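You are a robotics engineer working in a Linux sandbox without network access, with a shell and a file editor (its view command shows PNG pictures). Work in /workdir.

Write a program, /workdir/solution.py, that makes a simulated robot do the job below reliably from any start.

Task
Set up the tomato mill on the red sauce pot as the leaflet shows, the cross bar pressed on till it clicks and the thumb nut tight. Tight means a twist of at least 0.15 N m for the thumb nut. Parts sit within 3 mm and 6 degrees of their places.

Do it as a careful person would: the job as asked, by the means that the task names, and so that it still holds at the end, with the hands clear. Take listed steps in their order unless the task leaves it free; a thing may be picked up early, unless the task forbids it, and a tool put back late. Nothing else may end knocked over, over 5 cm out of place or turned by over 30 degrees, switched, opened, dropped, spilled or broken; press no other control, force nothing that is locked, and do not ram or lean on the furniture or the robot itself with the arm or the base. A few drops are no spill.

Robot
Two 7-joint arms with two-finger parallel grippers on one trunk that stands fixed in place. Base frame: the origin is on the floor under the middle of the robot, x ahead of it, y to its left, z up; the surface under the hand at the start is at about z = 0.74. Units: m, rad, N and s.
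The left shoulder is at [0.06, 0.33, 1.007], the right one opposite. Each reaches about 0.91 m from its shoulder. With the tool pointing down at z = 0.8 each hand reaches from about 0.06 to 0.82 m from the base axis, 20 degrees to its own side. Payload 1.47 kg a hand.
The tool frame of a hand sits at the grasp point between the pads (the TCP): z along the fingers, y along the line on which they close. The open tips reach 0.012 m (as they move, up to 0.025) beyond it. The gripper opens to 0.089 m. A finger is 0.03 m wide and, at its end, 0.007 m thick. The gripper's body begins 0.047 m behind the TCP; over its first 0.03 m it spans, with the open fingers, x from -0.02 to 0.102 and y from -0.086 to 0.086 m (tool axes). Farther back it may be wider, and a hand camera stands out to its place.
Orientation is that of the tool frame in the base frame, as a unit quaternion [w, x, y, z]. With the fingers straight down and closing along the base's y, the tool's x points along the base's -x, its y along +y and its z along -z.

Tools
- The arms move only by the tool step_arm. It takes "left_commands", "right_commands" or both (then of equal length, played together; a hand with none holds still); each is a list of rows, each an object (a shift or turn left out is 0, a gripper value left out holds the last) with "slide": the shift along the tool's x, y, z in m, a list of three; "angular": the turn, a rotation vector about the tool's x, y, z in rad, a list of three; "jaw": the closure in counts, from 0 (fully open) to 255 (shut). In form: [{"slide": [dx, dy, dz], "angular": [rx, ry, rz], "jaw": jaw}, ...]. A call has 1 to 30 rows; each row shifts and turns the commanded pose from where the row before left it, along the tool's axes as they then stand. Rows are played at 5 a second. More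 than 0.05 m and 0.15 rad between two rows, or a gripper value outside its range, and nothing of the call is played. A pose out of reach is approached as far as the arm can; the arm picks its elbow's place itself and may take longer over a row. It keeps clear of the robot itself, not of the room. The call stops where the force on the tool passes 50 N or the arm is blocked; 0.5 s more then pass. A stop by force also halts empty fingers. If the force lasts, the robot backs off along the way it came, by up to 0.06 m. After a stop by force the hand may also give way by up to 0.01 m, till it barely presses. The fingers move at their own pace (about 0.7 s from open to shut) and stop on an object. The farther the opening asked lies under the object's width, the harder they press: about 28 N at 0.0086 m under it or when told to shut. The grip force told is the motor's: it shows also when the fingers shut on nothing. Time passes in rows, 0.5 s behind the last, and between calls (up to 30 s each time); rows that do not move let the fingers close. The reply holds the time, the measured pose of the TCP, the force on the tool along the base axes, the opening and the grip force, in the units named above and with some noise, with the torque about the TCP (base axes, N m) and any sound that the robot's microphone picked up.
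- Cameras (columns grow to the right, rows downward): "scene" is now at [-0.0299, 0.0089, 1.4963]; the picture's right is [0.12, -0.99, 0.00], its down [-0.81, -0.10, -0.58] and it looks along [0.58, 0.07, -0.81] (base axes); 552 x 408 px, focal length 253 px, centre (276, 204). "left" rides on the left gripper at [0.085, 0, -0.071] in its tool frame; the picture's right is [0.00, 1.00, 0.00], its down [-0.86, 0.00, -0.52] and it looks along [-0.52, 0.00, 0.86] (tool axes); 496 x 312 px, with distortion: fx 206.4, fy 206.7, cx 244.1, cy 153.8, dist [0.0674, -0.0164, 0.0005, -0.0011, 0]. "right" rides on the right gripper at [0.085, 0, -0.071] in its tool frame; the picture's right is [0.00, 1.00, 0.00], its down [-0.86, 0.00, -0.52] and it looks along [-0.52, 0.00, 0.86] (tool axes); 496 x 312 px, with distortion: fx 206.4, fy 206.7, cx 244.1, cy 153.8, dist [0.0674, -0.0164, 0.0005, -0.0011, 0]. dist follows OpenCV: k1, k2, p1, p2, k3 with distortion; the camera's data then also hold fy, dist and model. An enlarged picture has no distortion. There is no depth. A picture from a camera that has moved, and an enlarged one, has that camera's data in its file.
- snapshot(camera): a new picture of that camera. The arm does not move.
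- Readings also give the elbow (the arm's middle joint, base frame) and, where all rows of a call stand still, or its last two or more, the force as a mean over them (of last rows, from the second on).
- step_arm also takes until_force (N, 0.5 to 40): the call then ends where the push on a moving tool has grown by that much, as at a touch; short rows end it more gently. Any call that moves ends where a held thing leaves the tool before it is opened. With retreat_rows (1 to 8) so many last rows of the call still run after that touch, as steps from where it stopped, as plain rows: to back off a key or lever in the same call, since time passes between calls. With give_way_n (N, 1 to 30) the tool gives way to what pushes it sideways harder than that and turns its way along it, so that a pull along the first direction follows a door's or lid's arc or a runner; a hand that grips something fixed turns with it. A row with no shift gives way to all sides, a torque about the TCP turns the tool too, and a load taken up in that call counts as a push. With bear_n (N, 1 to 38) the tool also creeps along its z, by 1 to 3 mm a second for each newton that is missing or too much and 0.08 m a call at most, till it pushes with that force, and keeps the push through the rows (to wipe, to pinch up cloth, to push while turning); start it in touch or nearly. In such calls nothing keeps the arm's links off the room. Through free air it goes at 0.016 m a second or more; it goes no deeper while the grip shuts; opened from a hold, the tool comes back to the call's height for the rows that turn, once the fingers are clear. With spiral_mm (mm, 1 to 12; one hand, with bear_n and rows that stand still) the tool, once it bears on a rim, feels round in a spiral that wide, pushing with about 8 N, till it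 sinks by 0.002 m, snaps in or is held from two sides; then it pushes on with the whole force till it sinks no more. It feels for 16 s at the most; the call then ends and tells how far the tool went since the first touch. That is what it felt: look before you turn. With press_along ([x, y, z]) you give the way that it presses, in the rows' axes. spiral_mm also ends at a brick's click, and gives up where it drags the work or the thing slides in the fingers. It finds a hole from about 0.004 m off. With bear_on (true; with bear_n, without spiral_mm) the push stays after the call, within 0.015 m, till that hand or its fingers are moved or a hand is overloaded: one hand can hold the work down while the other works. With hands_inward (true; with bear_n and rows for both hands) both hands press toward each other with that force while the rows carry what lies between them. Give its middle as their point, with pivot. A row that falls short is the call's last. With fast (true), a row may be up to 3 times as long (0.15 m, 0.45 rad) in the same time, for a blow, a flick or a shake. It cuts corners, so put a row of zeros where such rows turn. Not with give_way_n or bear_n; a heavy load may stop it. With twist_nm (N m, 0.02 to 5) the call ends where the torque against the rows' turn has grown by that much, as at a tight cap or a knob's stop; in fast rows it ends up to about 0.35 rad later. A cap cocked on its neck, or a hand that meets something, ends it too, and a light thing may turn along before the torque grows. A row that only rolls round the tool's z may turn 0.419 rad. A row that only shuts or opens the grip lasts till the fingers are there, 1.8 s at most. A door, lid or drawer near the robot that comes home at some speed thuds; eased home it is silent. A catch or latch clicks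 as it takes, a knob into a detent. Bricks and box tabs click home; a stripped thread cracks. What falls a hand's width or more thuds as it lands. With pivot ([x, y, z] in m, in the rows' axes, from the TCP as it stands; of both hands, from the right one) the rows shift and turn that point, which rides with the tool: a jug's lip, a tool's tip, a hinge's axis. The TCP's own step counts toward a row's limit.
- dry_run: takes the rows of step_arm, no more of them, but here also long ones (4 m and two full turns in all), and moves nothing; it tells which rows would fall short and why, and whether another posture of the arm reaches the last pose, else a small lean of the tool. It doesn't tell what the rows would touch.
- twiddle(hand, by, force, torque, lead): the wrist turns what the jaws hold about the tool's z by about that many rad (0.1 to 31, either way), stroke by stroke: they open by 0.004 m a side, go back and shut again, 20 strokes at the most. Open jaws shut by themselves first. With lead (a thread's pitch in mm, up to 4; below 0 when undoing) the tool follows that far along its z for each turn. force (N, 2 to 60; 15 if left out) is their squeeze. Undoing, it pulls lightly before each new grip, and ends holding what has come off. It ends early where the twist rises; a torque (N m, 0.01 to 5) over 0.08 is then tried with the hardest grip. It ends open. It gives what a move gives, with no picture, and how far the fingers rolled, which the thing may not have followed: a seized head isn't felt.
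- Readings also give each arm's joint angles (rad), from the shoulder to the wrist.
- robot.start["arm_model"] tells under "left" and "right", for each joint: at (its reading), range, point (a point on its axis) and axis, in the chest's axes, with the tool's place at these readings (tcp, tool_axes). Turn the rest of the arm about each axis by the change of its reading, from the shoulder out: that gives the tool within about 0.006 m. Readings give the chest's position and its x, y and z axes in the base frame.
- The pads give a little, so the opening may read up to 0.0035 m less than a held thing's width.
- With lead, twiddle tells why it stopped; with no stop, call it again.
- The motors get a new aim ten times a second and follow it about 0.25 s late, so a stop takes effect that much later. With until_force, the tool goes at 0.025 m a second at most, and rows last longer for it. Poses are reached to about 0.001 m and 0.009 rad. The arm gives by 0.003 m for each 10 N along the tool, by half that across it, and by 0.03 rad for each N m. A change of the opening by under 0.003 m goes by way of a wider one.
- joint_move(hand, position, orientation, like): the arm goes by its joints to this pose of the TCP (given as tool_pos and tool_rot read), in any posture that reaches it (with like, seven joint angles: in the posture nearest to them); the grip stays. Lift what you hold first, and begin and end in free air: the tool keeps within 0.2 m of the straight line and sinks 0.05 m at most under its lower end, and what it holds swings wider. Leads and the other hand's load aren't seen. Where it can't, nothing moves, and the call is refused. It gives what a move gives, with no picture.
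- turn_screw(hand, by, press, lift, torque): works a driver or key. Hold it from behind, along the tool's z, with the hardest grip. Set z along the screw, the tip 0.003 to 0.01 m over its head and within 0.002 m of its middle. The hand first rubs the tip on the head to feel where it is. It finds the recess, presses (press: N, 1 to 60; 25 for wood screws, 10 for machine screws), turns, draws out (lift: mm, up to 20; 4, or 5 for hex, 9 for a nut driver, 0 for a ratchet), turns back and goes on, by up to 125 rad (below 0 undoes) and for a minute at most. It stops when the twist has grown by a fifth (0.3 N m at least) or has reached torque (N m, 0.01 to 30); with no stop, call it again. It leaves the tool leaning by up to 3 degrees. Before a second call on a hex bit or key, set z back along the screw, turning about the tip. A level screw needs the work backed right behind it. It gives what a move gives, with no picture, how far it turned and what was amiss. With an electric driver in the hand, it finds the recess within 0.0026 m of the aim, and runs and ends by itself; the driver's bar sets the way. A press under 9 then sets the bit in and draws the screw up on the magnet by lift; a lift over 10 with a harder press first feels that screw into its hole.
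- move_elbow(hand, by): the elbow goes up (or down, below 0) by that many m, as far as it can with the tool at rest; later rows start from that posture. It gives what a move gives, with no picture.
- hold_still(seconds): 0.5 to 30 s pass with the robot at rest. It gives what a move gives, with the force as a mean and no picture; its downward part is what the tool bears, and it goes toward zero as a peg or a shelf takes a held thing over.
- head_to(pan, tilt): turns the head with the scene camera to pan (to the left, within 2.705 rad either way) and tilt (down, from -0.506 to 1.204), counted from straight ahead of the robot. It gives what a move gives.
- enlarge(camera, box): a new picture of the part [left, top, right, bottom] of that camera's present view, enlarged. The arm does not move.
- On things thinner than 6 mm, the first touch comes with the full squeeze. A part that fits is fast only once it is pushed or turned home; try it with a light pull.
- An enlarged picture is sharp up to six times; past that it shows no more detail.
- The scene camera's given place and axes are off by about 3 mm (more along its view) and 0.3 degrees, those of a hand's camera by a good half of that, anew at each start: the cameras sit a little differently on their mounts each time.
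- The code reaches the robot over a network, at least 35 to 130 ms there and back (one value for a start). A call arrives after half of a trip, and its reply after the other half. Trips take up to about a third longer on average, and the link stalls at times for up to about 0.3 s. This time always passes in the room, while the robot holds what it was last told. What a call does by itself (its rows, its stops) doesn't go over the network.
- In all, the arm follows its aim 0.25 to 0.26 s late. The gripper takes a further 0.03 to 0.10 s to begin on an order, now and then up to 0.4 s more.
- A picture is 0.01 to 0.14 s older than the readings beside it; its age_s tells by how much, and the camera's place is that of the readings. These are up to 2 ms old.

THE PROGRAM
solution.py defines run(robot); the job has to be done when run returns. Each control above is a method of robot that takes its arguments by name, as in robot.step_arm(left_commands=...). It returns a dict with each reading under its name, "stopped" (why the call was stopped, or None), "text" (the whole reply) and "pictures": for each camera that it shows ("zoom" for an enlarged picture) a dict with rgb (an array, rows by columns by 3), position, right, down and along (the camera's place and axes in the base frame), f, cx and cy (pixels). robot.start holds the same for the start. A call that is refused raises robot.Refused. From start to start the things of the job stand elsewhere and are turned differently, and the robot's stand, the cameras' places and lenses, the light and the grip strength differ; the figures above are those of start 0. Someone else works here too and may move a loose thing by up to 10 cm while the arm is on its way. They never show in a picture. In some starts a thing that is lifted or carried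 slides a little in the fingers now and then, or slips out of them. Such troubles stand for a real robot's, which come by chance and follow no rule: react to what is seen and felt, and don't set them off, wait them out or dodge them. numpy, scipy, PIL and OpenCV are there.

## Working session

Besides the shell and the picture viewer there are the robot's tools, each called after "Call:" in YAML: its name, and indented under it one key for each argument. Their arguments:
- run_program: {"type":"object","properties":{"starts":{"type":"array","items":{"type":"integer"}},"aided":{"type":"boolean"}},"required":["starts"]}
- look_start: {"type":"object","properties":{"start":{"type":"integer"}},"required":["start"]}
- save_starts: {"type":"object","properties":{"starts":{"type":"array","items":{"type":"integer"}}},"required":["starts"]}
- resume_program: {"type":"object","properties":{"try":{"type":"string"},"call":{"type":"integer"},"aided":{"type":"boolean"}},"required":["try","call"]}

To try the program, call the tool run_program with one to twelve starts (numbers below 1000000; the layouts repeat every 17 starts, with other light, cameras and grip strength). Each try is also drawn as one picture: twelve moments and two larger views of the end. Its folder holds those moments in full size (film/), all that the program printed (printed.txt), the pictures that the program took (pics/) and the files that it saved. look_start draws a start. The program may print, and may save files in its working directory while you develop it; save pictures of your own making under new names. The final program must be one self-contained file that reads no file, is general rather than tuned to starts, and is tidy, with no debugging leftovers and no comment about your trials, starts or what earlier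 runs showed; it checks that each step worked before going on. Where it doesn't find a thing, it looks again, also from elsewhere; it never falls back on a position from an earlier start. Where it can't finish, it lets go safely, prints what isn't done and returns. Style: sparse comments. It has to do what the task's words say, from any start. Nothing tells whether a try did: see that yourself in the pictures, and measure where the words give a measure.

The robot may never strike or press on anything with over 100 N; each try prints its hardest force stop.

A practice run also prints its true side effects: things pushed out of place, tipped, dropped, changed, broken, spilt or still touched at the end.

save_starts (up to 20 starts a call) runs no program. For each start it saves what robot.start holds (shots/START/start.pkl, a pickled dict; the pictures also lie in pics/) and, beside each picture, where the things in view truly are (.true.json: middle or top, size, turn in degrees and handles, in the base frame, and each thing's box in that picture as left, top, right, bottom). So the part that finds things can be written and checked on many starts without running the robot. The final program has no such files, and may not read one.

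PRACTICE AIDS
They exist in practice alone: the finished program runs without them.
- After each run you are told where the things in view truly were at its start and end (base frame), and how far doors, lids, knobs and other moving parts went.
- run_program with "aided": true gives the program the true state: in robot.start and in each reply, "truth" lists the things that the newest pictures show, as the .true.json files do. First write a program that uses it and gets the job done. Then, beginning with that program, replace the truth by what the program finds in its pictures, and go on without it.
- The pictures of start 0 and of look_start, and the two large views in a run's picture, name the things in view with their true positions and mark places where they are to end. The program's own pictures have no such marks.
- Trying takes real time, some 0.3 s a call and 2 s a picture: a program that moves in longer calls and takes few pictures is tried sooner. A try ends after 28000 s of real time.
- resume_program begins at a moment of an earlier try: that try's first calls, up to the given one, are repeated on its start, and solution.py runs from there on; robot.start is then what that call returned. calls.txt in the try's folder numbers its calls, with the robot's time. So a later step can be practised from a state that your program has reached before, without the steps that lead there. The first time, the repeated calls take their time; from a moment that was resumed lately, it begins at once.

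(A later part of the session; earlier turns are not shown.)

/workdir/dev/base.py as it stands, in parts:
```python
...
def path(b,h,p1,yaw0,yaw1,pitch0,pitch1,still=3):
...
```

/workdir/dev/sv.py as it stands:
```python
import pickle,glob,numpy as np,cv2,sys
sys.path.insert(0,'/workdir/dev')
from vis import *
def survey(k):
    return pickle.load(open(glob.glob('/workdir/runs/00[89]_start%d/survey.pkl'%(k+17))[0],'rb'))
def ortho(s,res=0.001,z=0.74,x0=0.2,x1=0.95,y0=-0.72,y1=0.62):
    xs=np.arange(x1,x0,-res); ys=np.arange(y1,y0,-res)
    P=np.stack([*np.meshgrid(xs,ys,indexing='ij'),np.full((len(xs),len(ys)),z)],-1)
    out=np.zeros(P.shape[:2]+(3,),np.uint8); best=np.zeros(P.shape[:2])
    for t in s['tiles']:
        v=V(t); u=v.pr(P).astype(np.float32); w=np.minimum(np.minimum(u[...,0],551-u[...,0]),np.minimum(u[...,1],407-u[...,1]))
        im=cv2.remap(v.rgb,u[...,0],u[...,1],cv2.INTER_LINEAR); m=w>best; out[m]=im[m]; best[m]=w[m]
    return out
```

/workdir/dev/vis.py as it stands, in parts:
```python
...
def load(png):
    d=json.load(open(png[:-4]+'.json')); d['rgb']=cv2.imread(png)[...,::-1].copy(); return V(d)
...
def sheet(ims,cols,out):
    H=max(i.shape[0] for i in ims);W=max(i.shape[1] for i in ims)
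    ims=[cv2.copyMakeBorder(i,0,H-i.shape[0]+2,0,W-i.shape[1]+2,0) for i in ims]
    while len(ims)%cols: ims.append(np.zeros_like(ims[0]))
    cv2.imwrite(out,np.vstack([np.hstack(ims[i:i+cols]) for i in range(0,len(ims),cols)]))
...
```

```bash
cd /workdir; cat dev/exp.py dev/run1.py
```

```text
Z=np.array([0,0,1.])
def U(a): return np.array([np.cos(a),np.sin(a),0.])
class A:
    def __init__(s,b,h):
        s.b=b;s.h=h;s.k=Kin(b.r.start,h);s.sync()
    def sync(s): s.p,s.R=s.b.pose(s.h)
    def jm(s,p,R,q3=0.):
        o=jm(s.b,s.h,np.array(p,float),R,q3); s.p,s.R=np.array(p,float),R; return o
    def go(s,p,R=None,step=0.04,still=0,**k):
        R=s.R if R is None else R
        rows=s.b.rows(s.p,s.R,p,R,step)+[{}]*still
        o=s.b.step(s.h,rows,**k); s.p,s.R=np.array(p,float),R
        if o['stopped'] or k: s.sync()
        return o
    def by(s,d,**k): return s.go(s.p+d,**k)
    def jaw(s,gap):
        o=s.b.step(s.h,[{'jaw':int(round(255*(1-gap/0.0889)))},{}]); s.rep('jaw'); return o
    def rep(s,tag):
        o=s.b.last;h=s.h
        extra=[l for l in o['text'].split('\n') if not any(l.startswith(k) for k in ('t:','left_','right_','chest','head','left joints','right joints'))]
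        print(tag,h,'t',o['t'],o[h+'_tool_pos'],'F',o[h+'_wrist_force'],'M',o[h+'_wrist_torque'],'gap',o[h+'_finger_gap'],o[h+'_grasp_force'],o['stopped'],extra)
    def hold(s,tag,t=1):
        s.b.last=s.b.r.hold_still(seconds=t); s.rep(tag)
LOG=[]
def look(b,cam,P,half,tag,names=()):
    if cam=='scene':
        pic=b.r.start['pictures']['scene'] if 'scene' in b.r.start['pictures'] else b.scene
        u=project(pic,P)[0]; d=(np.array(P)-pic['position'])@pic['along']; hh=half*pic['f']/d; hw=hh*552/408
        o=b.r.enlarge(camera='scene',box=[int(max(0,u[0]-hw)),int(max(0,u[1]-hh)),int(min(552,u[0]+hw)),int(min(408,u[1]+hh))])
    else: o=zoom2(b,cam,P,half)
    LOG.append((tag,cam,b.last,o['pictures']['zoom'],o.get('truth'))); pickle.dump(LOG,open('log.pkl','wb'))
    for t in o.get('truth',[]):
        if any(n in t['name'] for n in names): print('   ',tag,t['name'],t['centre'],'yaw',t['yaw'],'tilt',t['tilt'],t['foot_top_z'])
    return {t['name']:t for t in o.get('truth',[])}
def truth(b,P=None,half=0.15,show=(),tag=''):
    if P is None: o=b.r.snapshot(camera='scene')
    else:
        pic=b.scene; u=project(pic,P)[0]; d=(np.array(P)-pic['position'])@pic['along']; hh=half*pic['f']/d; hw=hh*552/408
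        o=b.r.enlarge(camera='scene',box=[int(max(0,u[0]-hw)),int(max(0,u[1]-hh)),int(min(552,u[0]+hw)),int(min(408,u[1]+hh))])
    if P is None: b.scene=o['pictures']['scene']
    T={t['name'].split()[-1]:t for t in o['truth']}
    for n in show:
        if n in T: t=T[n]; print('   ',tag,n,t['centre'],'yaw',t['yaw'],'tilt',t['tilt'],t['foot_top_z'])
    return T
def lower(a,z,step=0.003,fmax=3,tag='dn'):
    while a.p[2]>z+1e-4:
        a.by(-Z*min(step,a.p[2]-z),still=3)
        F=a.b.last[a.h+'_wrist_force']; print('  ',tag,a.b.last[a.h+'_tool_pos'],F,a.b.last[a.h+'_wrist_torque'],[l for l in a.b.last['text'].split('\n') if 'ound' in l or 'lick' in l or 'hear' in l])
        if F[2]>fmax: return False
    return True
def axis(T):
    t=T['bowl']; return np.array(t['centre'])*[1,1,0]-0.054*U(np.radians(t['yaw']+90))
def do_disc(b,Rr):
    T=truth(b,show=('pot','bowl','disc'))
    c=axis(T); print(c)
    d=np.array(T['disc']['centre']); 
    R=tool(0.3,np.radians(12)); tip=np.array([d[0],d[1],0.7465]); p=tip-R[:,2]*0.025
    Rr.jm(p+Z*0.1,R); Rr.jaw(0.035); Rr.go(p,still=2); Rr.jaw(0); Rr.by(Z*0.05)
    R2=tool(np.radians(-8),np.radians(12)); 
    Rr.go([0.42,-0.13,0.95])
    Rr.go(c+Z*0.95-R2[:,2]*0.025,R2); Rr.go([Rr.p[0],Rr.p[1],0.87],still=3)
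    T=truth(b,c+Z*0.9,show=('disc','bowl'),tag='over')
    e=np.array(T['disc']['centre']); Rr.by(np.r_[c[:2]-e[:2],0]-Z*0.018,still=2)
    lower(Rr,0.837)
    T=truth(b,c+Z*0.85,show=('disc','bowl'),tag='touch')
    Rr.jaw(0.03); Rr.by(Z*0.13)
    T=truth(b,c+Z*0.85,show=('disc','bowl','pot'),tag='done')
def do_paddle(b,Rr):
    T=truth(b,show=('paddle','disc'))
    c=np.array(T['disc']['centre'])*[1,1,0]
    Rr.go([0.55,-0.1,1.0])
    d=np.array([0.557,-0.391,0.74])
    R=tool(np.radians(-26+90)); p=d+Z*0.095
    Rr.jm(p+Z*0.1,R); Rr.jaw(0.035); Rr.go(p,still=2); Rr.jaw(0); Rr.by(Z*0.03)
    R2=tool(np.radians(0))
    Rr.go([0.557,-0.33,1.02])
    Rr.go(c+Z*1.02,R2); Rr.go(c+Z*0.945,still=3)
    T=truth(b,c+Z*0.9,show=('paddle','disc'),tag='over')
    e=np.array(T['paddle']['centre']); Rr.by(np.r_[c[:2]-e[:2],0.833-T['paddle']['foot_top_z'][0]],still=2)
    look(b,'right',c+Z*0.84,0.08,'plow')
    lower(Rr,Rr.p[2]-0.027)
    T=truth(b,c+Z*0.85,show=('paddle','disc','bowl'),tag='touch')
    Rr.jaw(0.03); Rr.by(Z*0.1)
    T=truth(b,c+Z*0.85,show=('paddle','disc','bowl'),tag='done')
    look(b,'right',c+Z*0.86,0.08,'paddle')
def do_spring(b,Rr):
    T=truth(b,show=('spring','paddle'))
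    c=np.array(T['paddle']['centre'])*[1,1,0]
    d=np.array([0.693,-0.247,0.74])
    R=tool(np.radians(0)); p=d+Z*0.040
    Rr.go([0.6,-0.15,1.0]); Rr.jm(p+Z*0.1,R); Rr.jaw(0.035); Rr.go(p,still=2); Rr.jaw(0); Rr.by(Z*0.03,still=2)
    look(b,'right',Rr.p-Z*0.02,0.03,'sp',('spring',))
    Rr.go([0.65,-0.15,1.0]); Rr.go(c+Z*1.0); Rr.go(c+Z*0.98,still=3)
    T=truth(b,c+Z*0.93,show=('paddle','spring'),tag='over')
    e=np.array(T['spring']['centre']); Rr.by(np.r_[c[:2]-e[:2],0.934-T['spring']['foot_top_z'][0]],still=2)
    look(b,'right',c+Z*0.93,0.04,'plow')
    lower(Rr,Rr.p[2]-0.083,step=0.006)
    T=truth(b,c+Z*0.85,show=('paddle','spring'),tag='touch')
    Rr.jaw(0.035); Rr.by(Z*0.1)
    T=truth(b,c+Z*0.85,show=('paddle','spring','bowl'),tag='done')
    look(b,'right',c+Z*0.88,0.06,'spring')
def do_bar(b,Rr):
    T=truth(b,show=('bar','paddle','bowl'))
    c=np.array(T['paddle']['centre'])*[1,1,0]; yb=np.radians(T['bowl']['yaw'])
    d=np.array([0.402,-0.346,0.74])
    R=tool(np.radians(26)); p=d+Z*0.0265
    Rr.go([0.55,-0.15,1.0]); Rr.jm(p+Z*0.1,R); Rr.jaw(0.04); Rr.go(p,still=2); Rr.jaw(0); Rr.by(Z*0.03,still=2)
    look(b,'right',Rr.p-Z*0.02,0.1,'bar',('bar',))
    Rr.go([0.45,-0.25,1.0]); Rr.go(c+Z*0.99,tool(yb)); Rr.go(c+Z*0.965,still=3)
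    T=truth(b,c+Z*0.93,show=('paddle','bar'),tag='over')
    e=np.array(T['bar']['centre']); Rr.by(np.r_[c[:2]-e[:2],0.934-T['bar']['foot_top_z'][0]],still=2)
    b.r.snapshot(camera='right')
    lower(Rr,Rr.p[2]-0.03,step=0.006)
    T=truth(b,c+Z*0.88,show=('paddle','bar','spring','bowl'),tag='mid')
    b.r.snapshot(camera='right')
    lower(Rr,Rr.p[2]-0.025,step=0.002,fmax=30)
    T=truth(b,c+Z*0.88,show=('paddle','bar','spring','bowl'),tag='touch')
    b.r.snapshot(camera='right')
def snd(b): return [l for l in b.last['text'].split('\n') if not any(l.startswith(k) for k in ('t:','left','right','chest','head','taken','stops so'))]
def do_bar(b,Rr):
    T=truth(b,show=('bar','paddle','bowl'))
    c=np.array(T['paddle']['centre'])*[1,1,0]; yb=np.radians(T['bowl']['yaw'])
    d=np.array(T['bar']['centre'])*[1,1,0]+Z*0.74
    R=tool(np.radians(T['bar']['yaw'])); p=d+Z*0.0262
    Rr.go([0.55,-0.15,1.0]); Rr.jm(p+Z*0.1,R); Rr.jaw(0.04); Rr.go(p,still=2); Rr.jaw(0); Rr.by(Z*0.03,still=2)
    look(b,'right',Rr.p-Z*0.02,0.1,'bar',('bar',))
    Rr.go([0.45,-0.25,1.0]); Rr.rep('up'); Rr.go(c+Z*0.99,tool(yb)); Rr.go(c+Z*0.965,still=3)
    T=truth(b,c+Z*0.93,show=('paddle','bar'),tag='over')
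    e=np.array(T['bar']['centre']); Rr.by(np.r_[c[:2]-e[:2],0.934-T['bar']['foot_top_z'][0]],still=2)
    Rr.by(-Z*0.024,step=0.006,still=2)
    for i in range(8):
        b.step('right',[{'slide':[0,0,0.001]}]*3+[{}]*2,give_way_n=1); Rr.sync(); print(Rr.p,b.last['right_wrist_force'],b.last['right_wrist_torque'],snd(b))
        if b.last['right_wrist_force'][2]>8: break
    T=truth(b,c+Z*0.88,show=('paddle','bar','spring','bowl'),tag='mid')
    truth(b,c-U(yb)*0.103+Z*0.9,half=0.025);truth(b,c+U(yb)*0.103+Z*0.9,half=0.025)
    for F in (4,8,12,16):
        b.step('right',[{}]*8,bear_n=F); Rr.sync(); print(F,Rr.p,b.last['right_wrist_force'],b.last['right_wrist_torque'],snd(b))
    T=truth(b,c+Z*0.88,show=('paddle','bar','spring','bowl'),tag='touch')
    truth(b,c-U(yb)*0.103+Z*0.9,half=0.025);truth(b,c+U(yb)*0.103+Z*0.9,half=0.025)
def meas(a): return a.b.pose(a.h)[0]
def trim(a,xy,n=4,tol=0.00025):
    for i in range(n):
        e=np.r_[np.array(xy)[:2]-meas(a)[:2],0]
        if np.linalg.norm(e)<tol: break
        a.by(e*0.8,still=1)
def peck(a,xy,zfree,zpass,pts):
    for d in pts:
        t=np.array(xy)[:2]+np.array(d)/1000
        a.go(np.r_[t,zfree],still=1); a.go(np.r_[t,zpass-0.0005],step=0.002,still=3)
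        p=meas(a); F=a.b.last[a.h+'_wrist_force']; print('peck',d,p,F,a.b.last[a.h+'_wrist_torque'],snd(a.b))
        if p[2]<zpass+0.001: return t
        a.go(np.r_[t,zfree])
HEX=[(0,0)]+[(round(r*np.cos(a),1),round(r*np.sin(a),1)) for r,n in ((1,6),(2,12)) for a in np.arange(n)*2*np.pi/n]
def do_bar(b,Rr):
    T=truth(b,show=('bar','paddle','bowl'))
    c=np.array(T['paddle']['centre'])*[1,1,0]; yb=np.radians(T['bowl']['yaw'])
    d=np.array(T['bar']['centre'])*[1,1,0]+Z*0.74
    R=tool(np.radians(T['bar']['yaw'])); p=d+Z*0.0262
    Rr.go([0.55,-0.15,1.0]); Rr.jm(p+Z*0.1,R); Rr.jaw(0.04); Rr.go(p,still=2); Rr.jaw(0); Rr.by(Z*0.03,still=2)
    Rr.go([0.45,-0.25,1.0]); Rr.rep('up'); Rr.go(c+Z*0.99,tool(yb)); Rr.go(c+Z*0.965,still=3)
    T=truth(b,c+Z*0.93,show=('paddle','bar'),tag='over')
    e=np.array(T['bar']['centre']); h=meas(Rr)[2]-e[2]+0.004; xy=meas(Rr)+c-e; print('h',h)
    Rr.go(np.r_[xy[:2],0.934+h],still=1); Rr.go(np.r_[xy[:2],0.908+h],step=0.006,still=2)
    look(b,'right',c+Z*0.915,0.02,'hole')
    t=peck(Rr,xy,0.908+h,0.903+h,HEX)
    T=truth(b,c+Z*0.88,show=('paddle','bar','spring','bowl'),tag='mid')
    comply(Rr,0.886+h,11,n=32,dz=0.0015)
    T=truth(b,c+Z*0.88,show=('paddle','bar','spring','bowl'),tag='touch')
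    truth(b,c-U(yb)*0.103+Z*0.9,half=0.025);truth(b,c+U(yb)*0.103+Z*0.9,half=0.025)
def comply(a,zend,fmax,n=30,dz=0.001):
    for i in range(n):
        F=np.array(a.b.last[a.h+'_wrist_force']); M=np.array(a.b.last[a.h+'_wrist_torque'])
        d=np.r_[F[:2]*0.00015*(np.linalg.norm(F[:2])>1),-dz*(F[2]<fmax)]
        a.go(a.p+d,Rz(M[2]*0.045*(abs(M[2])>0.04))@a.R,still=3)
        p,R=a.b.pose(a.h); print('c',p,round(np.degrees(np.arctan2(R[1,0],R[0,0])),2),a.b.last[a.h+'_wrist_force'],a.b.last[a.h+'_wrist_torque'],snd(a.b))
        if p[2]<zend or 'snap' in a.b.last['text']: break

def do_crank(b,Rr):
    Rr.jaw(0.04); Rr.by(Z*0.09)
    T=truth(b,show=('crank','paddle','bar'))
    c=np.array(T['paddle']['centre'])*[1,1,0]; yp=np.radians(T['paddle']['yaw']); yc=np.radians(T['crank']['yaw'])
    hole=np.array(T['crank']['centre'])*[1,1,0]+Z*0.74-0.041*U(yc)
    R=tool(yc); p=hole+U(yc)*0.008+Z*0.0265
    Rr.jm([0.45,-0.2,1.0],R,0.6); Rr.jm(p+Z*0.1,R,0.7); Rr.jaw(0.04); Rr.go(p,still=2); Rr.jaw(0); Rr.by(Z*0.03,still=2); Rr.hold('crank')
    look(b,'right',Rr.p-Z*0.02,0.05,'crank',('crank',))
    y2=yp-np.pi/2
    Rr.jm([0.40,-0.2,1.0],R,0.6); Rr.rep('up'); Rr.jm(c+U(y2)*0.008+Z*0.99,tool(y2)); Rr.by(-Z*0.025,still=3)
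    T=truth(b,c+Z*0.93,show=('paddle','crank'),tag='over')
    e=np.array(T['crank']['centre'])-0.041*U(np.radians(T['crank']['yaw'])); h=meas(Rr)[2]-T['crank']['foot_top_z'][0]; xy=meas(Rr)+c-e; print('h',h)
    xy=peck(Rr,xy,0.933+h,0.9275+h,[(1.5*u,1.5*v) for u,v in HEX]); Rr.go(np.r_[xy[:2],0.920+h],step=0.004,still=2); Rr.rep('at')
    look(b,'right',c+Z*0.925,0.02,'hole')
    t=peck(Rr,xy,0.919+h,0.9135+h,HEX)
    T=truth(b,c+Z*0.88,show=('paddle','crank'),tag='mid')
    comply(Rr,0.905+h,5,n=9,dz=0.0015)
    T=truth(b,c+Z*0.88,show=('paddle','crank','bowl'),tag='touch')
    look(b,'right',c+Z*0.92,0.02,'hole')
    Rr.jaw(0.04); Rr.by(Z*0.09)
    T=truth(b,c+Z*0.88,show=('paddle','crank','bowl'),tag='done')

def do_nut(b,Rr):
    T=truth(b,show=('nut','paddle','crank'))
    c=np.array(T['paddle']['centre'])*[1,1,0]
    d=np.array(T['nut']['centre'])*[1,1,0]+Z*0.74
    R=tool(np.radians(13)); p=d+Z*0.029
    Rr.jm([0.55,-0.15,1.0],R,0.2); Rr.jm(p+Z*0.1,R,0.2); Rr.jaw(0.04); Rr.go(p,still=2); Rr.jaw(0); Rr.by(Z*0.03,still=2)
    look(b,'right',Rr.p-Z*0.02,0.03,'nut',('nut',))
    Rr.jm([0.55,-0.15,1.0],R,0.2); Rr.rep('up'); Rr.jm(c+Z*0.99,tool(np.radians(90))); Rr.by(-Z*0.022,still=3)
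    T=truth(b,c+Z*0.93,show=('paddle','nut'),tag='over')
    e=np.array(T['nut']['centre']); h=meas(Rr)[2]-T['nut']['foot_top_z'][0]; xy=meas(Rr)+c-e; print('h',h)
    Rr.go(np.r_[xy[:2],0.933+h],still=2); look(b,'right',c+Z*0.935,0.02,'hole')
    lower(Rr,0.92+h,step=0.0015,fmax=3)
    T=truth(b,c+Z*0.88,show=('paddle','crank','nut'),tag='mid')
    L=A(b,'left'); phi=np.radians(120); R=tool(phi+np.pi,np.radians(85)); p=c+U(phi)*0.095+Z*0.94
    L.jm(p+U(phi)*0.08+Z*0.02,R); L.jaw(0); L.go(p,still=2); L.rep('post'); b.r.snapshot(camera='left')
    for i in range(6):
        b.last=b.r.twiddle(hand='right',by=9,lead=1,torque=0.25); Rr.sync(); Rr.rep('tw')
        T=truth(b,c+Z*0.88,show=('paddle','crank','nut','bowl'),tag='tw')
        look(b,'left',c+Z*0.925,0.04,'hole'); L.rep('L')
        if 'fingers rolled: 9' not in b.last['text'] and 'fingers rolled: 8.9' not in b.last['text']: print(b.last['text']); break
def run(robot):
    b=B(robot); L=A(b,'left'); Rr=A(b,'right')
    L.jm([0.30,0.42,1.28],tool(0.2))
    p,R=b.pose('right')
    if p[1]<-0.3: Rr.go([p[0],-0.29,p[2]+0.05])
    Rr.jm([0.42,-0.2,1.05],tool(0.1),0.3)
    out=[]
    def shot(cam):
        out.append((cam,b.last,robot.snapshot(camera=cam)['pictures'][cam])); pickle.dump(out,open('shape.pkl','wb'))
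    for pan,tilt in ((-1.3,0.7),(-0.3,0.9)):
        b.last=robot.head_to(pan=pan,tilt=tilt); shot('scene')
    L.jm([0.42,0.05,1.17],tool(-np.pi/2,np.radians(88))); shot('left'); Rr.jaw(0.03); shot('left')
    Rr.jm([0.42,-0.2,1.05],tool(np.pi/2),0.3); shot('left');  Rr.jm([0.42,-0.2,1.05],tool(-np.pi/2),0.3); shot('left'); Rr.jaw(0.0889); shot('left'); shot('scene')
    L.jm([0.4,0.25,1.05],tool(0))
    Rr.jaw(0); R=tool(-np.pi/2,np.radians(60))
    Rr.jm([0.45,-0.33,0.9],R,0.5); Rr.rep('wall')
    for i in range(3):
        o=Rr.by(np.array([0,-0.07,0]),step=0.005,until_force=3)
        if o['stopped']: break
    Rr.hold('wall'); print('tip',meas(Rr)+R[:,2]*0.025,R[:,0]); Rr.by(np.array([0,0.1,0.05]))
    Rr.jm([0.30,-0.25,1.25],tool(0.1),0.3)
    T=truth(b,show=('pot',)); c=np.array(T['pot']['centre'])*[1,1,0]
    a=np.radians(135); R=tool(a-np.pi/2-np.pi/2*0,0); R=tool(np.radians(45)); p=c+U(a)*0.088+Z*0.835
    L.jm(p+Z*0.1,R); L.jaw(0.04); L.go(p,still=2); L.jaw(0); L.by(Z*0.003,still=3); L.rep('lift3')
    for i in range(3):
        L.by(np.array([-0.04,-0.01,0]),step=0.01,still=1); L.rep('drag'); truth(b,c,half=0.2,show=('pot',))
    L.jaw(0.04); L.by(Z*0.1)
```

```bash
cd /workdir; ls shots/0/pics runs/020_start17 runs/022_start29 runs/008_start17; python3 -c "
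import sys; sys.path.insert(0,'dev')
from sv import *
s=survey(7)
print(s.keys()); print([ (t['f'],t['cx'],t['cy'],t['rgb'].shape) for t in s['tiles']]); 
for t in s['truth']: print({k:v for k,v in t.items() if k!='box'})
sheet([t['rgb'][...,::-1] for t in s['tiles']],3,'/tmp/a.png')
"
```

```text
runs/008_start17:
calls.txt
film.png
printed.txt
solution.py
survey.pkl

runs/020_start17:
calls.txt
film
film.png
log.pkl
pics
printed.txt
solution.py

runs/022_start29:
calls.txt
film
film.png
pics
printed.txt
shape.pkl
solution.py

shots/0/pics:
000_left.json
000_left.png
000_left.true.json
000_right.json
000_right.png
000_right.true.json
000_scene.json
000_scene.png
000_scene.true.json
dict_keys(['full', 'truth', 'tiles'])
[(917.3, 749.2, 315.5, (408, 552, 3)), (917.3, 376.9, 315.5, (408, 552, 3)), (917.3, 4.7, 315.5, (408, 552, 3)), (917.3, -365.4, 315.5, (408, 552, 3)), (917.3, 749.2, 138.8, (408, 552, 3)), (917.3, 376.9, 138.8, (408, 552, 3)), (917.3, 4.7, 138.8, (408, 552, 3)), (917.3, -365.4, 138.8, (408, 552, 3))]Traceback (most recent call last):
  File "<string>", line 6, in <module>
    for t in s['truth']: print({k:v for k,v in t.items() if k!='box'})
                                               ^^^^^^^
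AttributeError: 'str' object has no attribute 'items'
```

View /tmp/a.png

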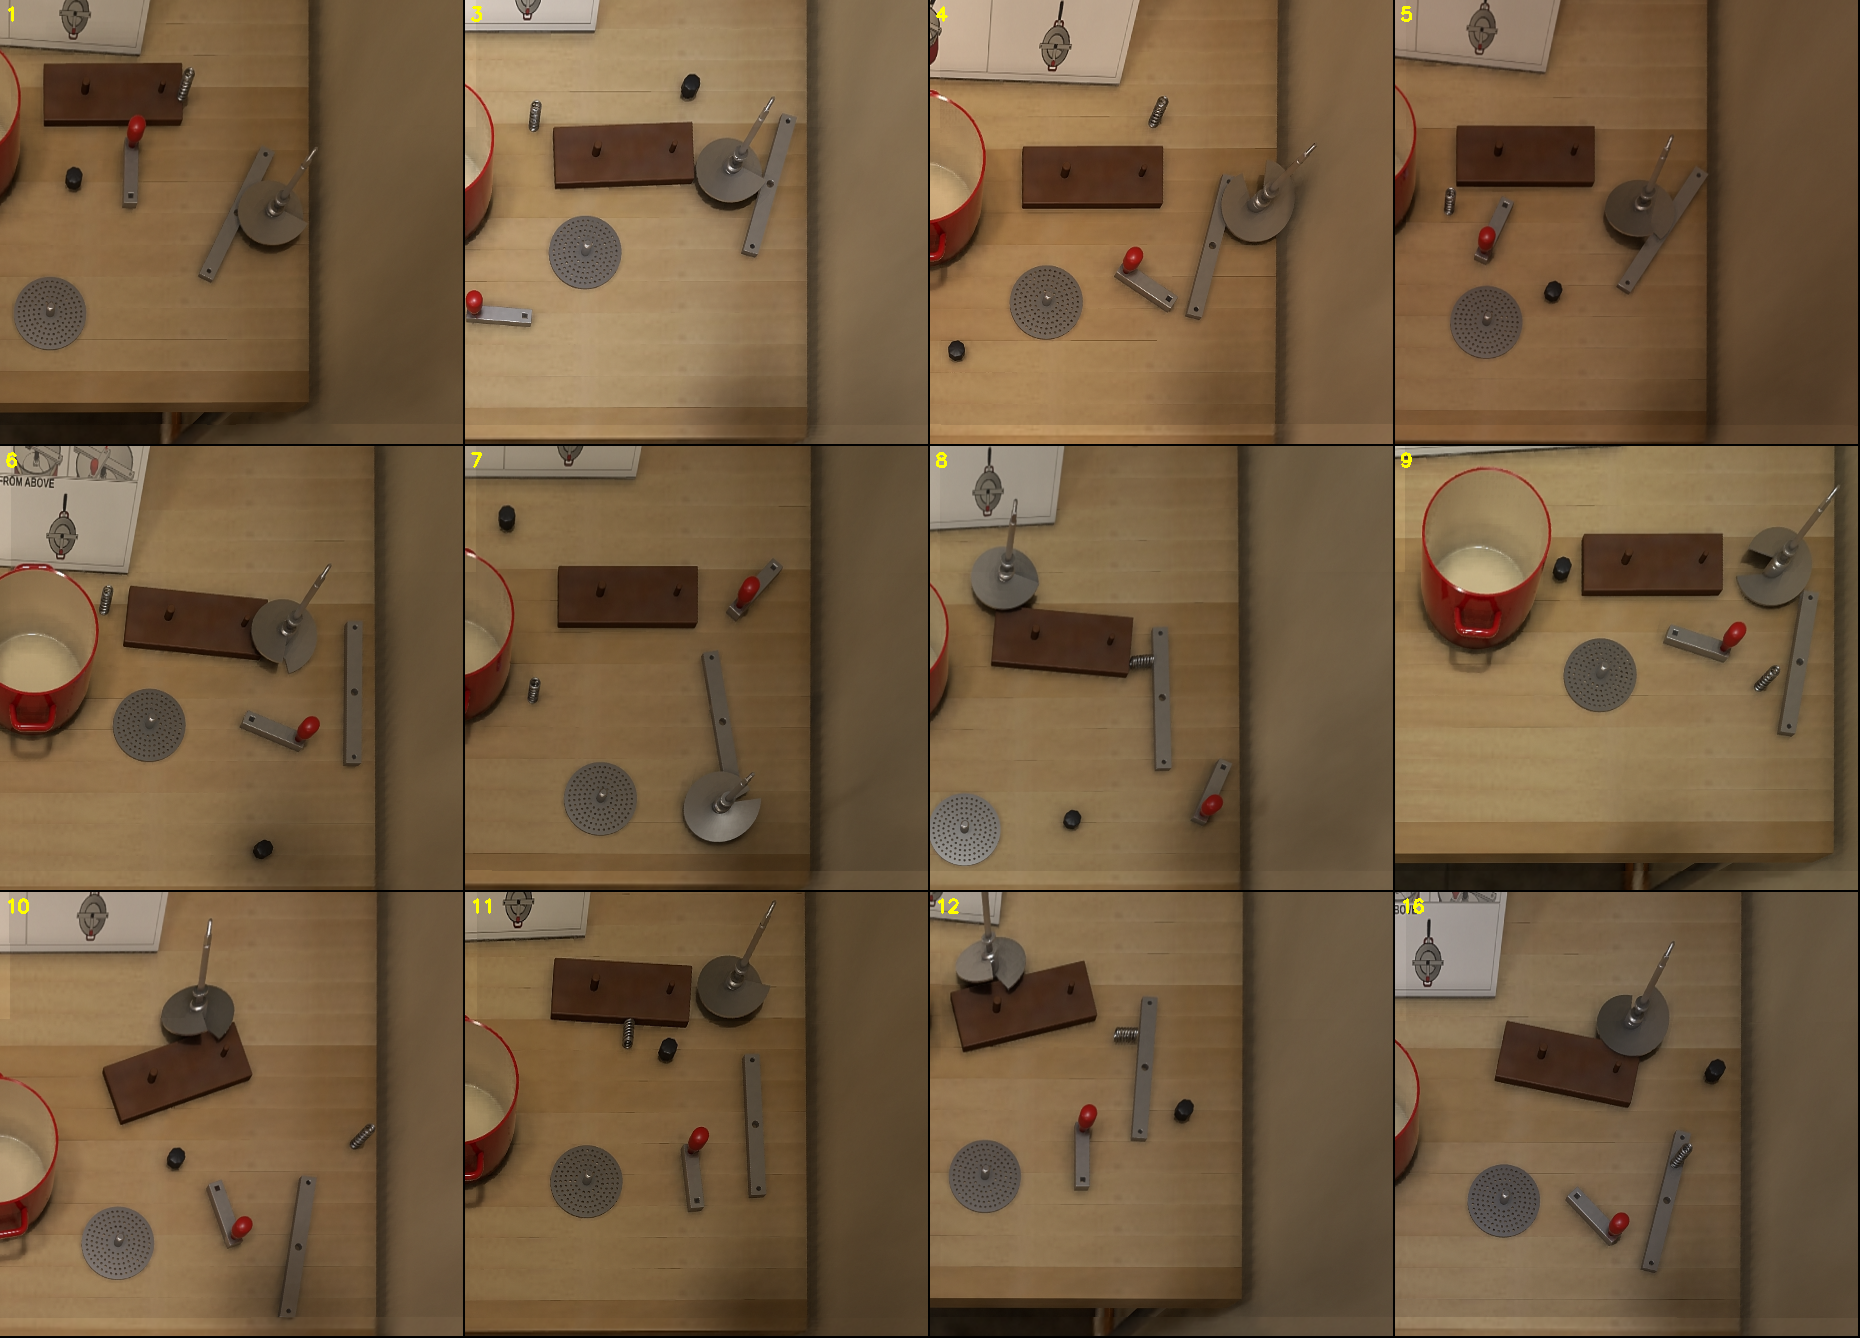

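```bash
cd /workdir; python3 -c "
import sys; sys.path.insert(0,'dev')
from sv import *
s=survey(7)
for k,t in s['truth'].items(): print(k,{k:v for k,v in t.items() if k!='box'})
sheet([t['rgb'][...,::-1] for t in s['tiles']],4,'/tmp/a.png')
"; ls runs/020_start17/pics | head -50
```

```text
sauce pot {'name': 'sauce pot', 'centre': [0.571, 0.041, 0.79], 'size': [0.249, 0.18, 0.1], 'yaw': -4.0, 'tilt': 0, 'foot_top_z': [0.74, 0.84]}
mill bowl {'name': 'mill bowl', 'centre': [0.661, 0.352, 0.788], 'size': [0.226, 0.301, 0.097], 'yaw': -50.0, 'tilt': 0, 'foot_top_z': [0.74, 0.837]}
sieve disc {'name': 'sieve disc', 'centre': [0.367, -0.194, 0.751], 'size': [0.116, 0.116, 0.022], 'yaw': 66.0, 'tilt': 0, 'foot_top_z': [0.74, 0.762]}
mill paddle {'name': 'mill paddle', 'centre': [0.344, -0.374, 0.801], 'size': [0.11, 0.11, 0.12], 'yaw': -60.0, 'tilt': 8, 'foot_top_z': [0.732, 0.87]}
coil spring {'name': 'coil spring', 'centre': [0.528, -0.086, 0.757], 'size': [0.017, 0.017, 0.033], 'yaw': -158.0, 'tilt': 0, 'foot_top_z': [0.74, 0.773]}
mill crank {'name': 'mill crank', 'centre': [0.697, -0.436, 0.765], 'size': [0.104, 0.026, 0.05], 'yaw': 138.0, 'tilt': 0, 'foot_top_z': [0.74, 0.79]}
cross bar {'name': 'cross bar', 'centre': [0.487, -0.386, 0.744], 'size': [0.226, 0.024, 0.008], 'yaw': 10.0, 'tilt': 0, 'foot_top_z': [0.74, 0.748]}
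thumb nut {'name': 'thumb nut', 'centre': [0.805, -0.043, 0.75], 'size': [0.026, 0.026, 0.019], 'yaw': -124.0, 'tilt': 0, 'foot_top_z': [0.74, 0.759]}
137_scene.json
137_scene.png
138_scene.json
138_scene.png
150_zoom.json
150_zoom.png
153_zoom.json
153_zoom.png
160_zoom.json
160_zoom.png
171_zoom.json
171_zoom.png
172_zoom.json
172_zoom.png
173_zoom.json
173_zoom.png
176_scene.json
176_scene.png
185_zoom.json
185_zoom.png
189_zoom.json
189_zoom.png
194_zoom.json
194_zoom.png
197_zoom.json
197_zoom.png
208_zoom.json
208_zoom.png
209_zoom.json
209_zoom.png
212_zoom.json
212_zoom.png
213_scene.json
213_scene.png
220_zoom.json
220_zoom.png
225_zoom.json
225_zoom.png
227_zoom.json
227_zoom.png
236_zoom.json
236_zoom.png
240_left.json
240_left.png
243_zoom.json
243_zoom.png
244_zoom.json
244_zoom.png
247_zoom.json
247_zoom.png
```

View /tmp/a.png

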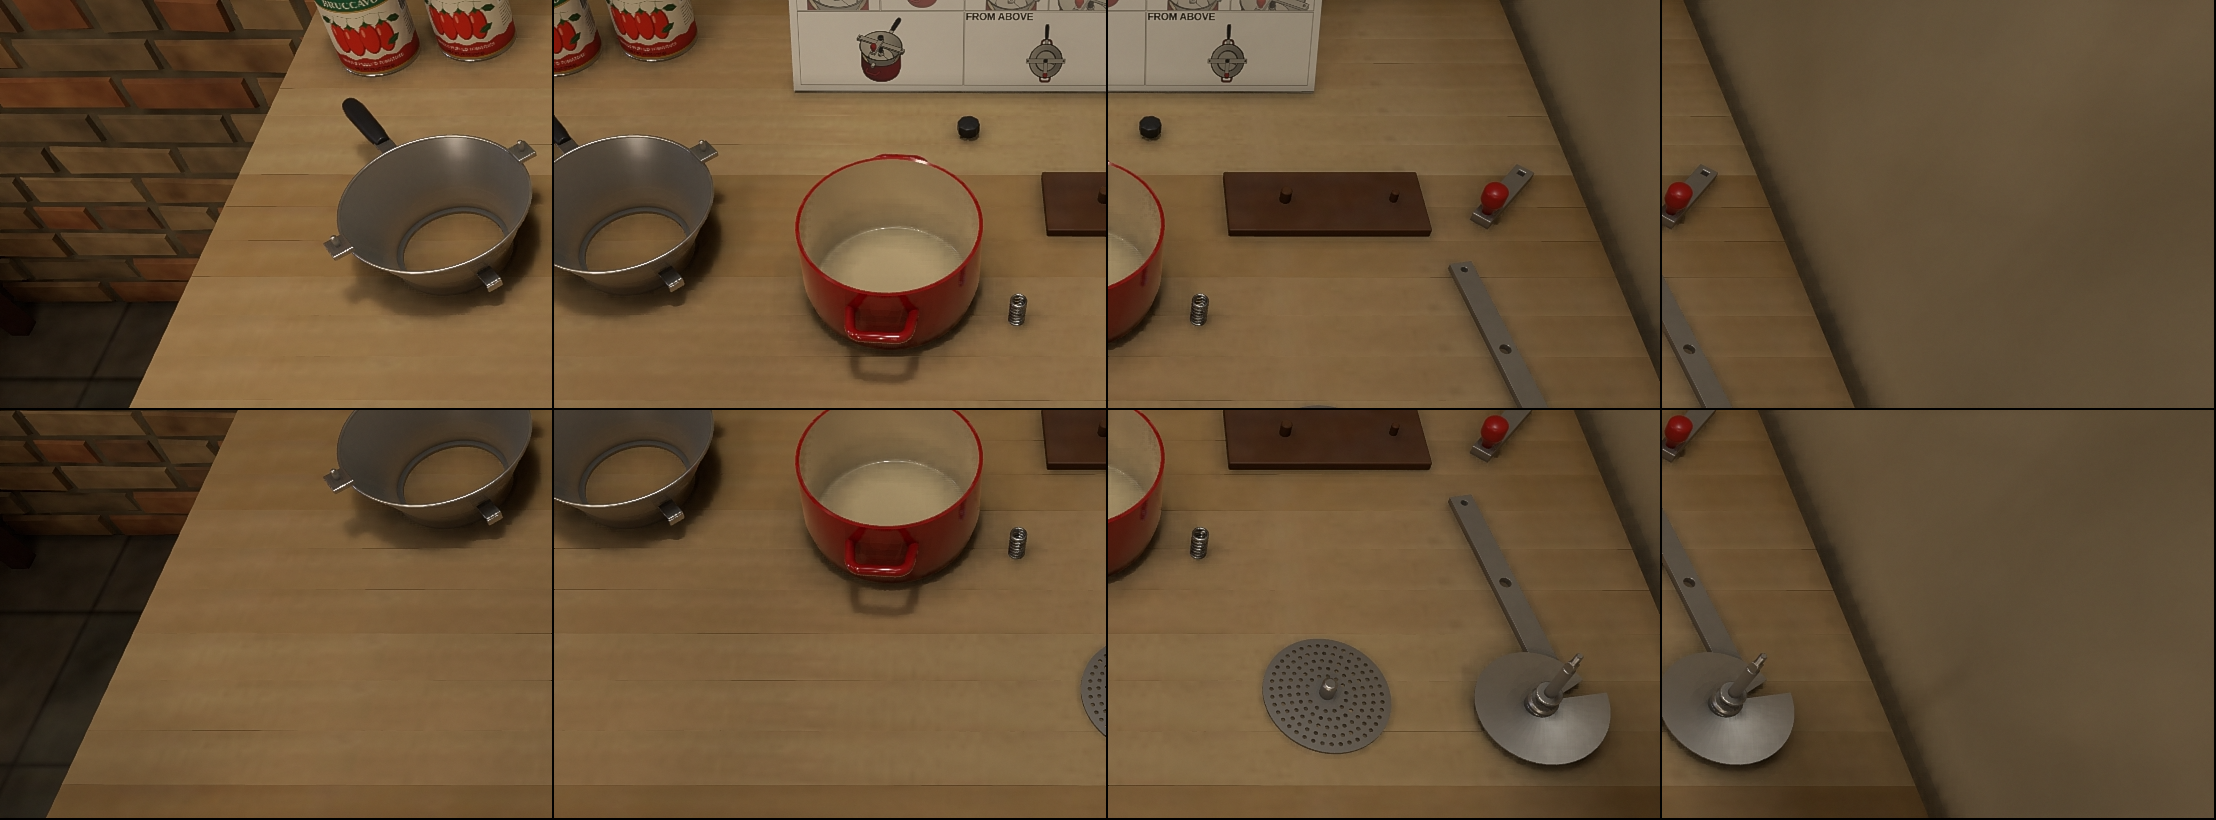

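```bash
cd /workdir; python3 -c "
import sys,glob,pickle; sys.path.insert(0,'dev')
from vis import *
for f in sorted(glob.glob('runs/*/log.pkl')):
    L=pickle.load(open(f,'rb')); print(f,[(l[0],l[1][0]) for l in L])
L=pickle.load(open('runs/004_start0/log.pkl','rb'))+pickle.load(open('runs/005_start0/log.pkl','rb'))
ims=[]
for i,l in enumerate(L):
    im=l[3]['rgb'][...,::-1].copy(); cv2.putText(im,'%d %s'%(i,l[0]),(3,15),0,0.5,(0,255,255),1); ims.append(im[:312,:496])
sheet(ims[:20],4,'/tmp/a.png')
"; ls runs/002_start0 runs/003_start0 runs/003_start0/pics | head -40
```

```text
runs/004_start0/log.pkl [('bowl', 'l'), ('bowl', 'l'), ('bowl', 'l'), ('bowl', 'l'), ('bowl', 'l'), ('bowl', 'l'), ('bowl', 'l'), ('pot', 'l'), ('pot', 'l'), ('pot', 'l'), ('pot', 'l'), ('pot', 'l'), ('disc', 'r'), ('disc', 'r'), ('disc', 'r'), ('disc', 'r'), ('disc', 'r'), ('disc', 'r'), ('disc', 'r'), ('disc', 'r'), ('fingers0', 'r'), ('sfingers0', 's'), ('fingers128', 'r'), ('sfingers128', 's'), ('fingers200', 'r'), ('sfingers200', 's'), ('fingers255', 'r'), ('sfingers255', 's')]
runs/005_start0/log.pkl [('disc', 'r'), ('disc', 'r'), ('disc', 'r'), ('disc', 'r'), ('disc', 'r'), ('disc', 'r'), ('disc', 'r'), ('fingers0', 'r'), ('fingers128', 'r'), ('fingers200', 'r'), ('fingers255', 'r'), ('fingers0', 'l'), ('fingers128', 'l'), ('fingers200', 'l'), ('fingers255', 'l')]
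runs/006_start0/log.pkl [('bowl_grasped', 'l'), ('bowl_lifted', 'l')]
runs/007_start0/log.pkl [('bowl_grasped', 'l'), ('bowl_lifted', 'l'), ('bowl_lifted', 'l'), ('bowl_lifted', 'l'), ('bowl_lifted', 'l'), ('bowl_lifted', 'l'), ('bowl_lifted', 'l')]
runs/007_start17/log.pkl [('bowl_grasped', 'l'), ('bowl_lifted', 'l'), ('bowl_lifted', 'l'), ('bowl_lifted', 'l'), ('bowl_lifted', 'l'), ('bowl_lifted', 'l'), ('bowl_lifted', 'l'), ('bowl_over', 'l'), ('bowl_over', 's'), ('bowl_touch', 'l'), ('bowl_on', 's'), ('disc_lifted', 'r'), ('disc_over', 'r'), ('disc_touch', 's'), ('disc_in', 'r')]
runs/010_start17/log.pkl [('disc', 'r')]
runs/011_start17/log.pkl [('pg', 'r'), ('pl', 'r'), ('plow', 'r'), ('paddle', 'r')]
runs/012_start17/log.pkl [('plow', 'r'), ('paddle', 'r')]
runs/013_start17/log.pkl [('sp', 'r'), ('plow', 'r'), ('spring', 'r'), ('bar', 'r')]
runs/015_start17/log.pkl [('bar', 'r')]
runs/016_start17/log.pkl [('hole', 'r')]
runs/017_start17/log.pkl [('hole', 'r')]
runs/018_start17/log.pkl [('hole', 'r'), ('crank', 'r'), ('hole', 'r'), ('hole', 'r'), ('hole', 'r')]
runs/019_start17/log.pkl [('hole', 'r'), ('crank', 'r'), ('hole', 'r'), ('hole', 'r'), ('hole', 'r'), ('nut', 'r'), ('hole', 'r'), ('hole', 'r'), ('hole', 'r'), ('hole', 'r'), ('hole', 'r'), ('hole', 'r')]
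runs/020_start17/log.pkl [('hole', 'r'), ('crank', 'r'), ('hole', 'r'), ('hole', 'r'), ('nut', 'r'), ('hole', 'r'), ('hole', 'l'), ('hole', 'l'), ('hole', 'l'), ('hole', 'l'), ('hole', 'l')]
runs/002_start0:
calls.txt
film.png
printed.txt
solution.py

runs/003_start0:
calls.txt
film.png
printed.txt
solution.pyls: cannot access 'runs/003_start0/pics': No such file or directory
```

```bash
cd /workdir; python3 -c "
import sys,glob,pickle; sys.path.insert(0,'dev')
from vis import *
def g(r,i): return pickle.load(open('runs/'+r+'/log.pkl','rb'))[i]
sel=[('004_start0',0),('004_start0',2),('004_start0',4),('004_start0',8),('007_start17',2),('007_start17',7),('007_start17',12),('007_start17',14),('011_start17',0),('011_start17',1),('012_start17',0),('012_start17',1),('013_start17',0),('013_start17',1),('013_start17',2),('013_start17',3),('020_start17',1),('020_start17',2),('020_start17',4),('020_start17',6)]
ims=[]
for r,i in sel:
    l=g(r,i); im=l[3]['rgb'][...,::-1].copy(); cv2.putText(im,'%s %d %s'%(r[:3],i,l[0]),(3,15),0,0.5,(0,255,255),1); ims.append(im[:312,:496])
sheet(ims[:20],4,'/tmp/a.png')
"
```

```text
(no output)
```

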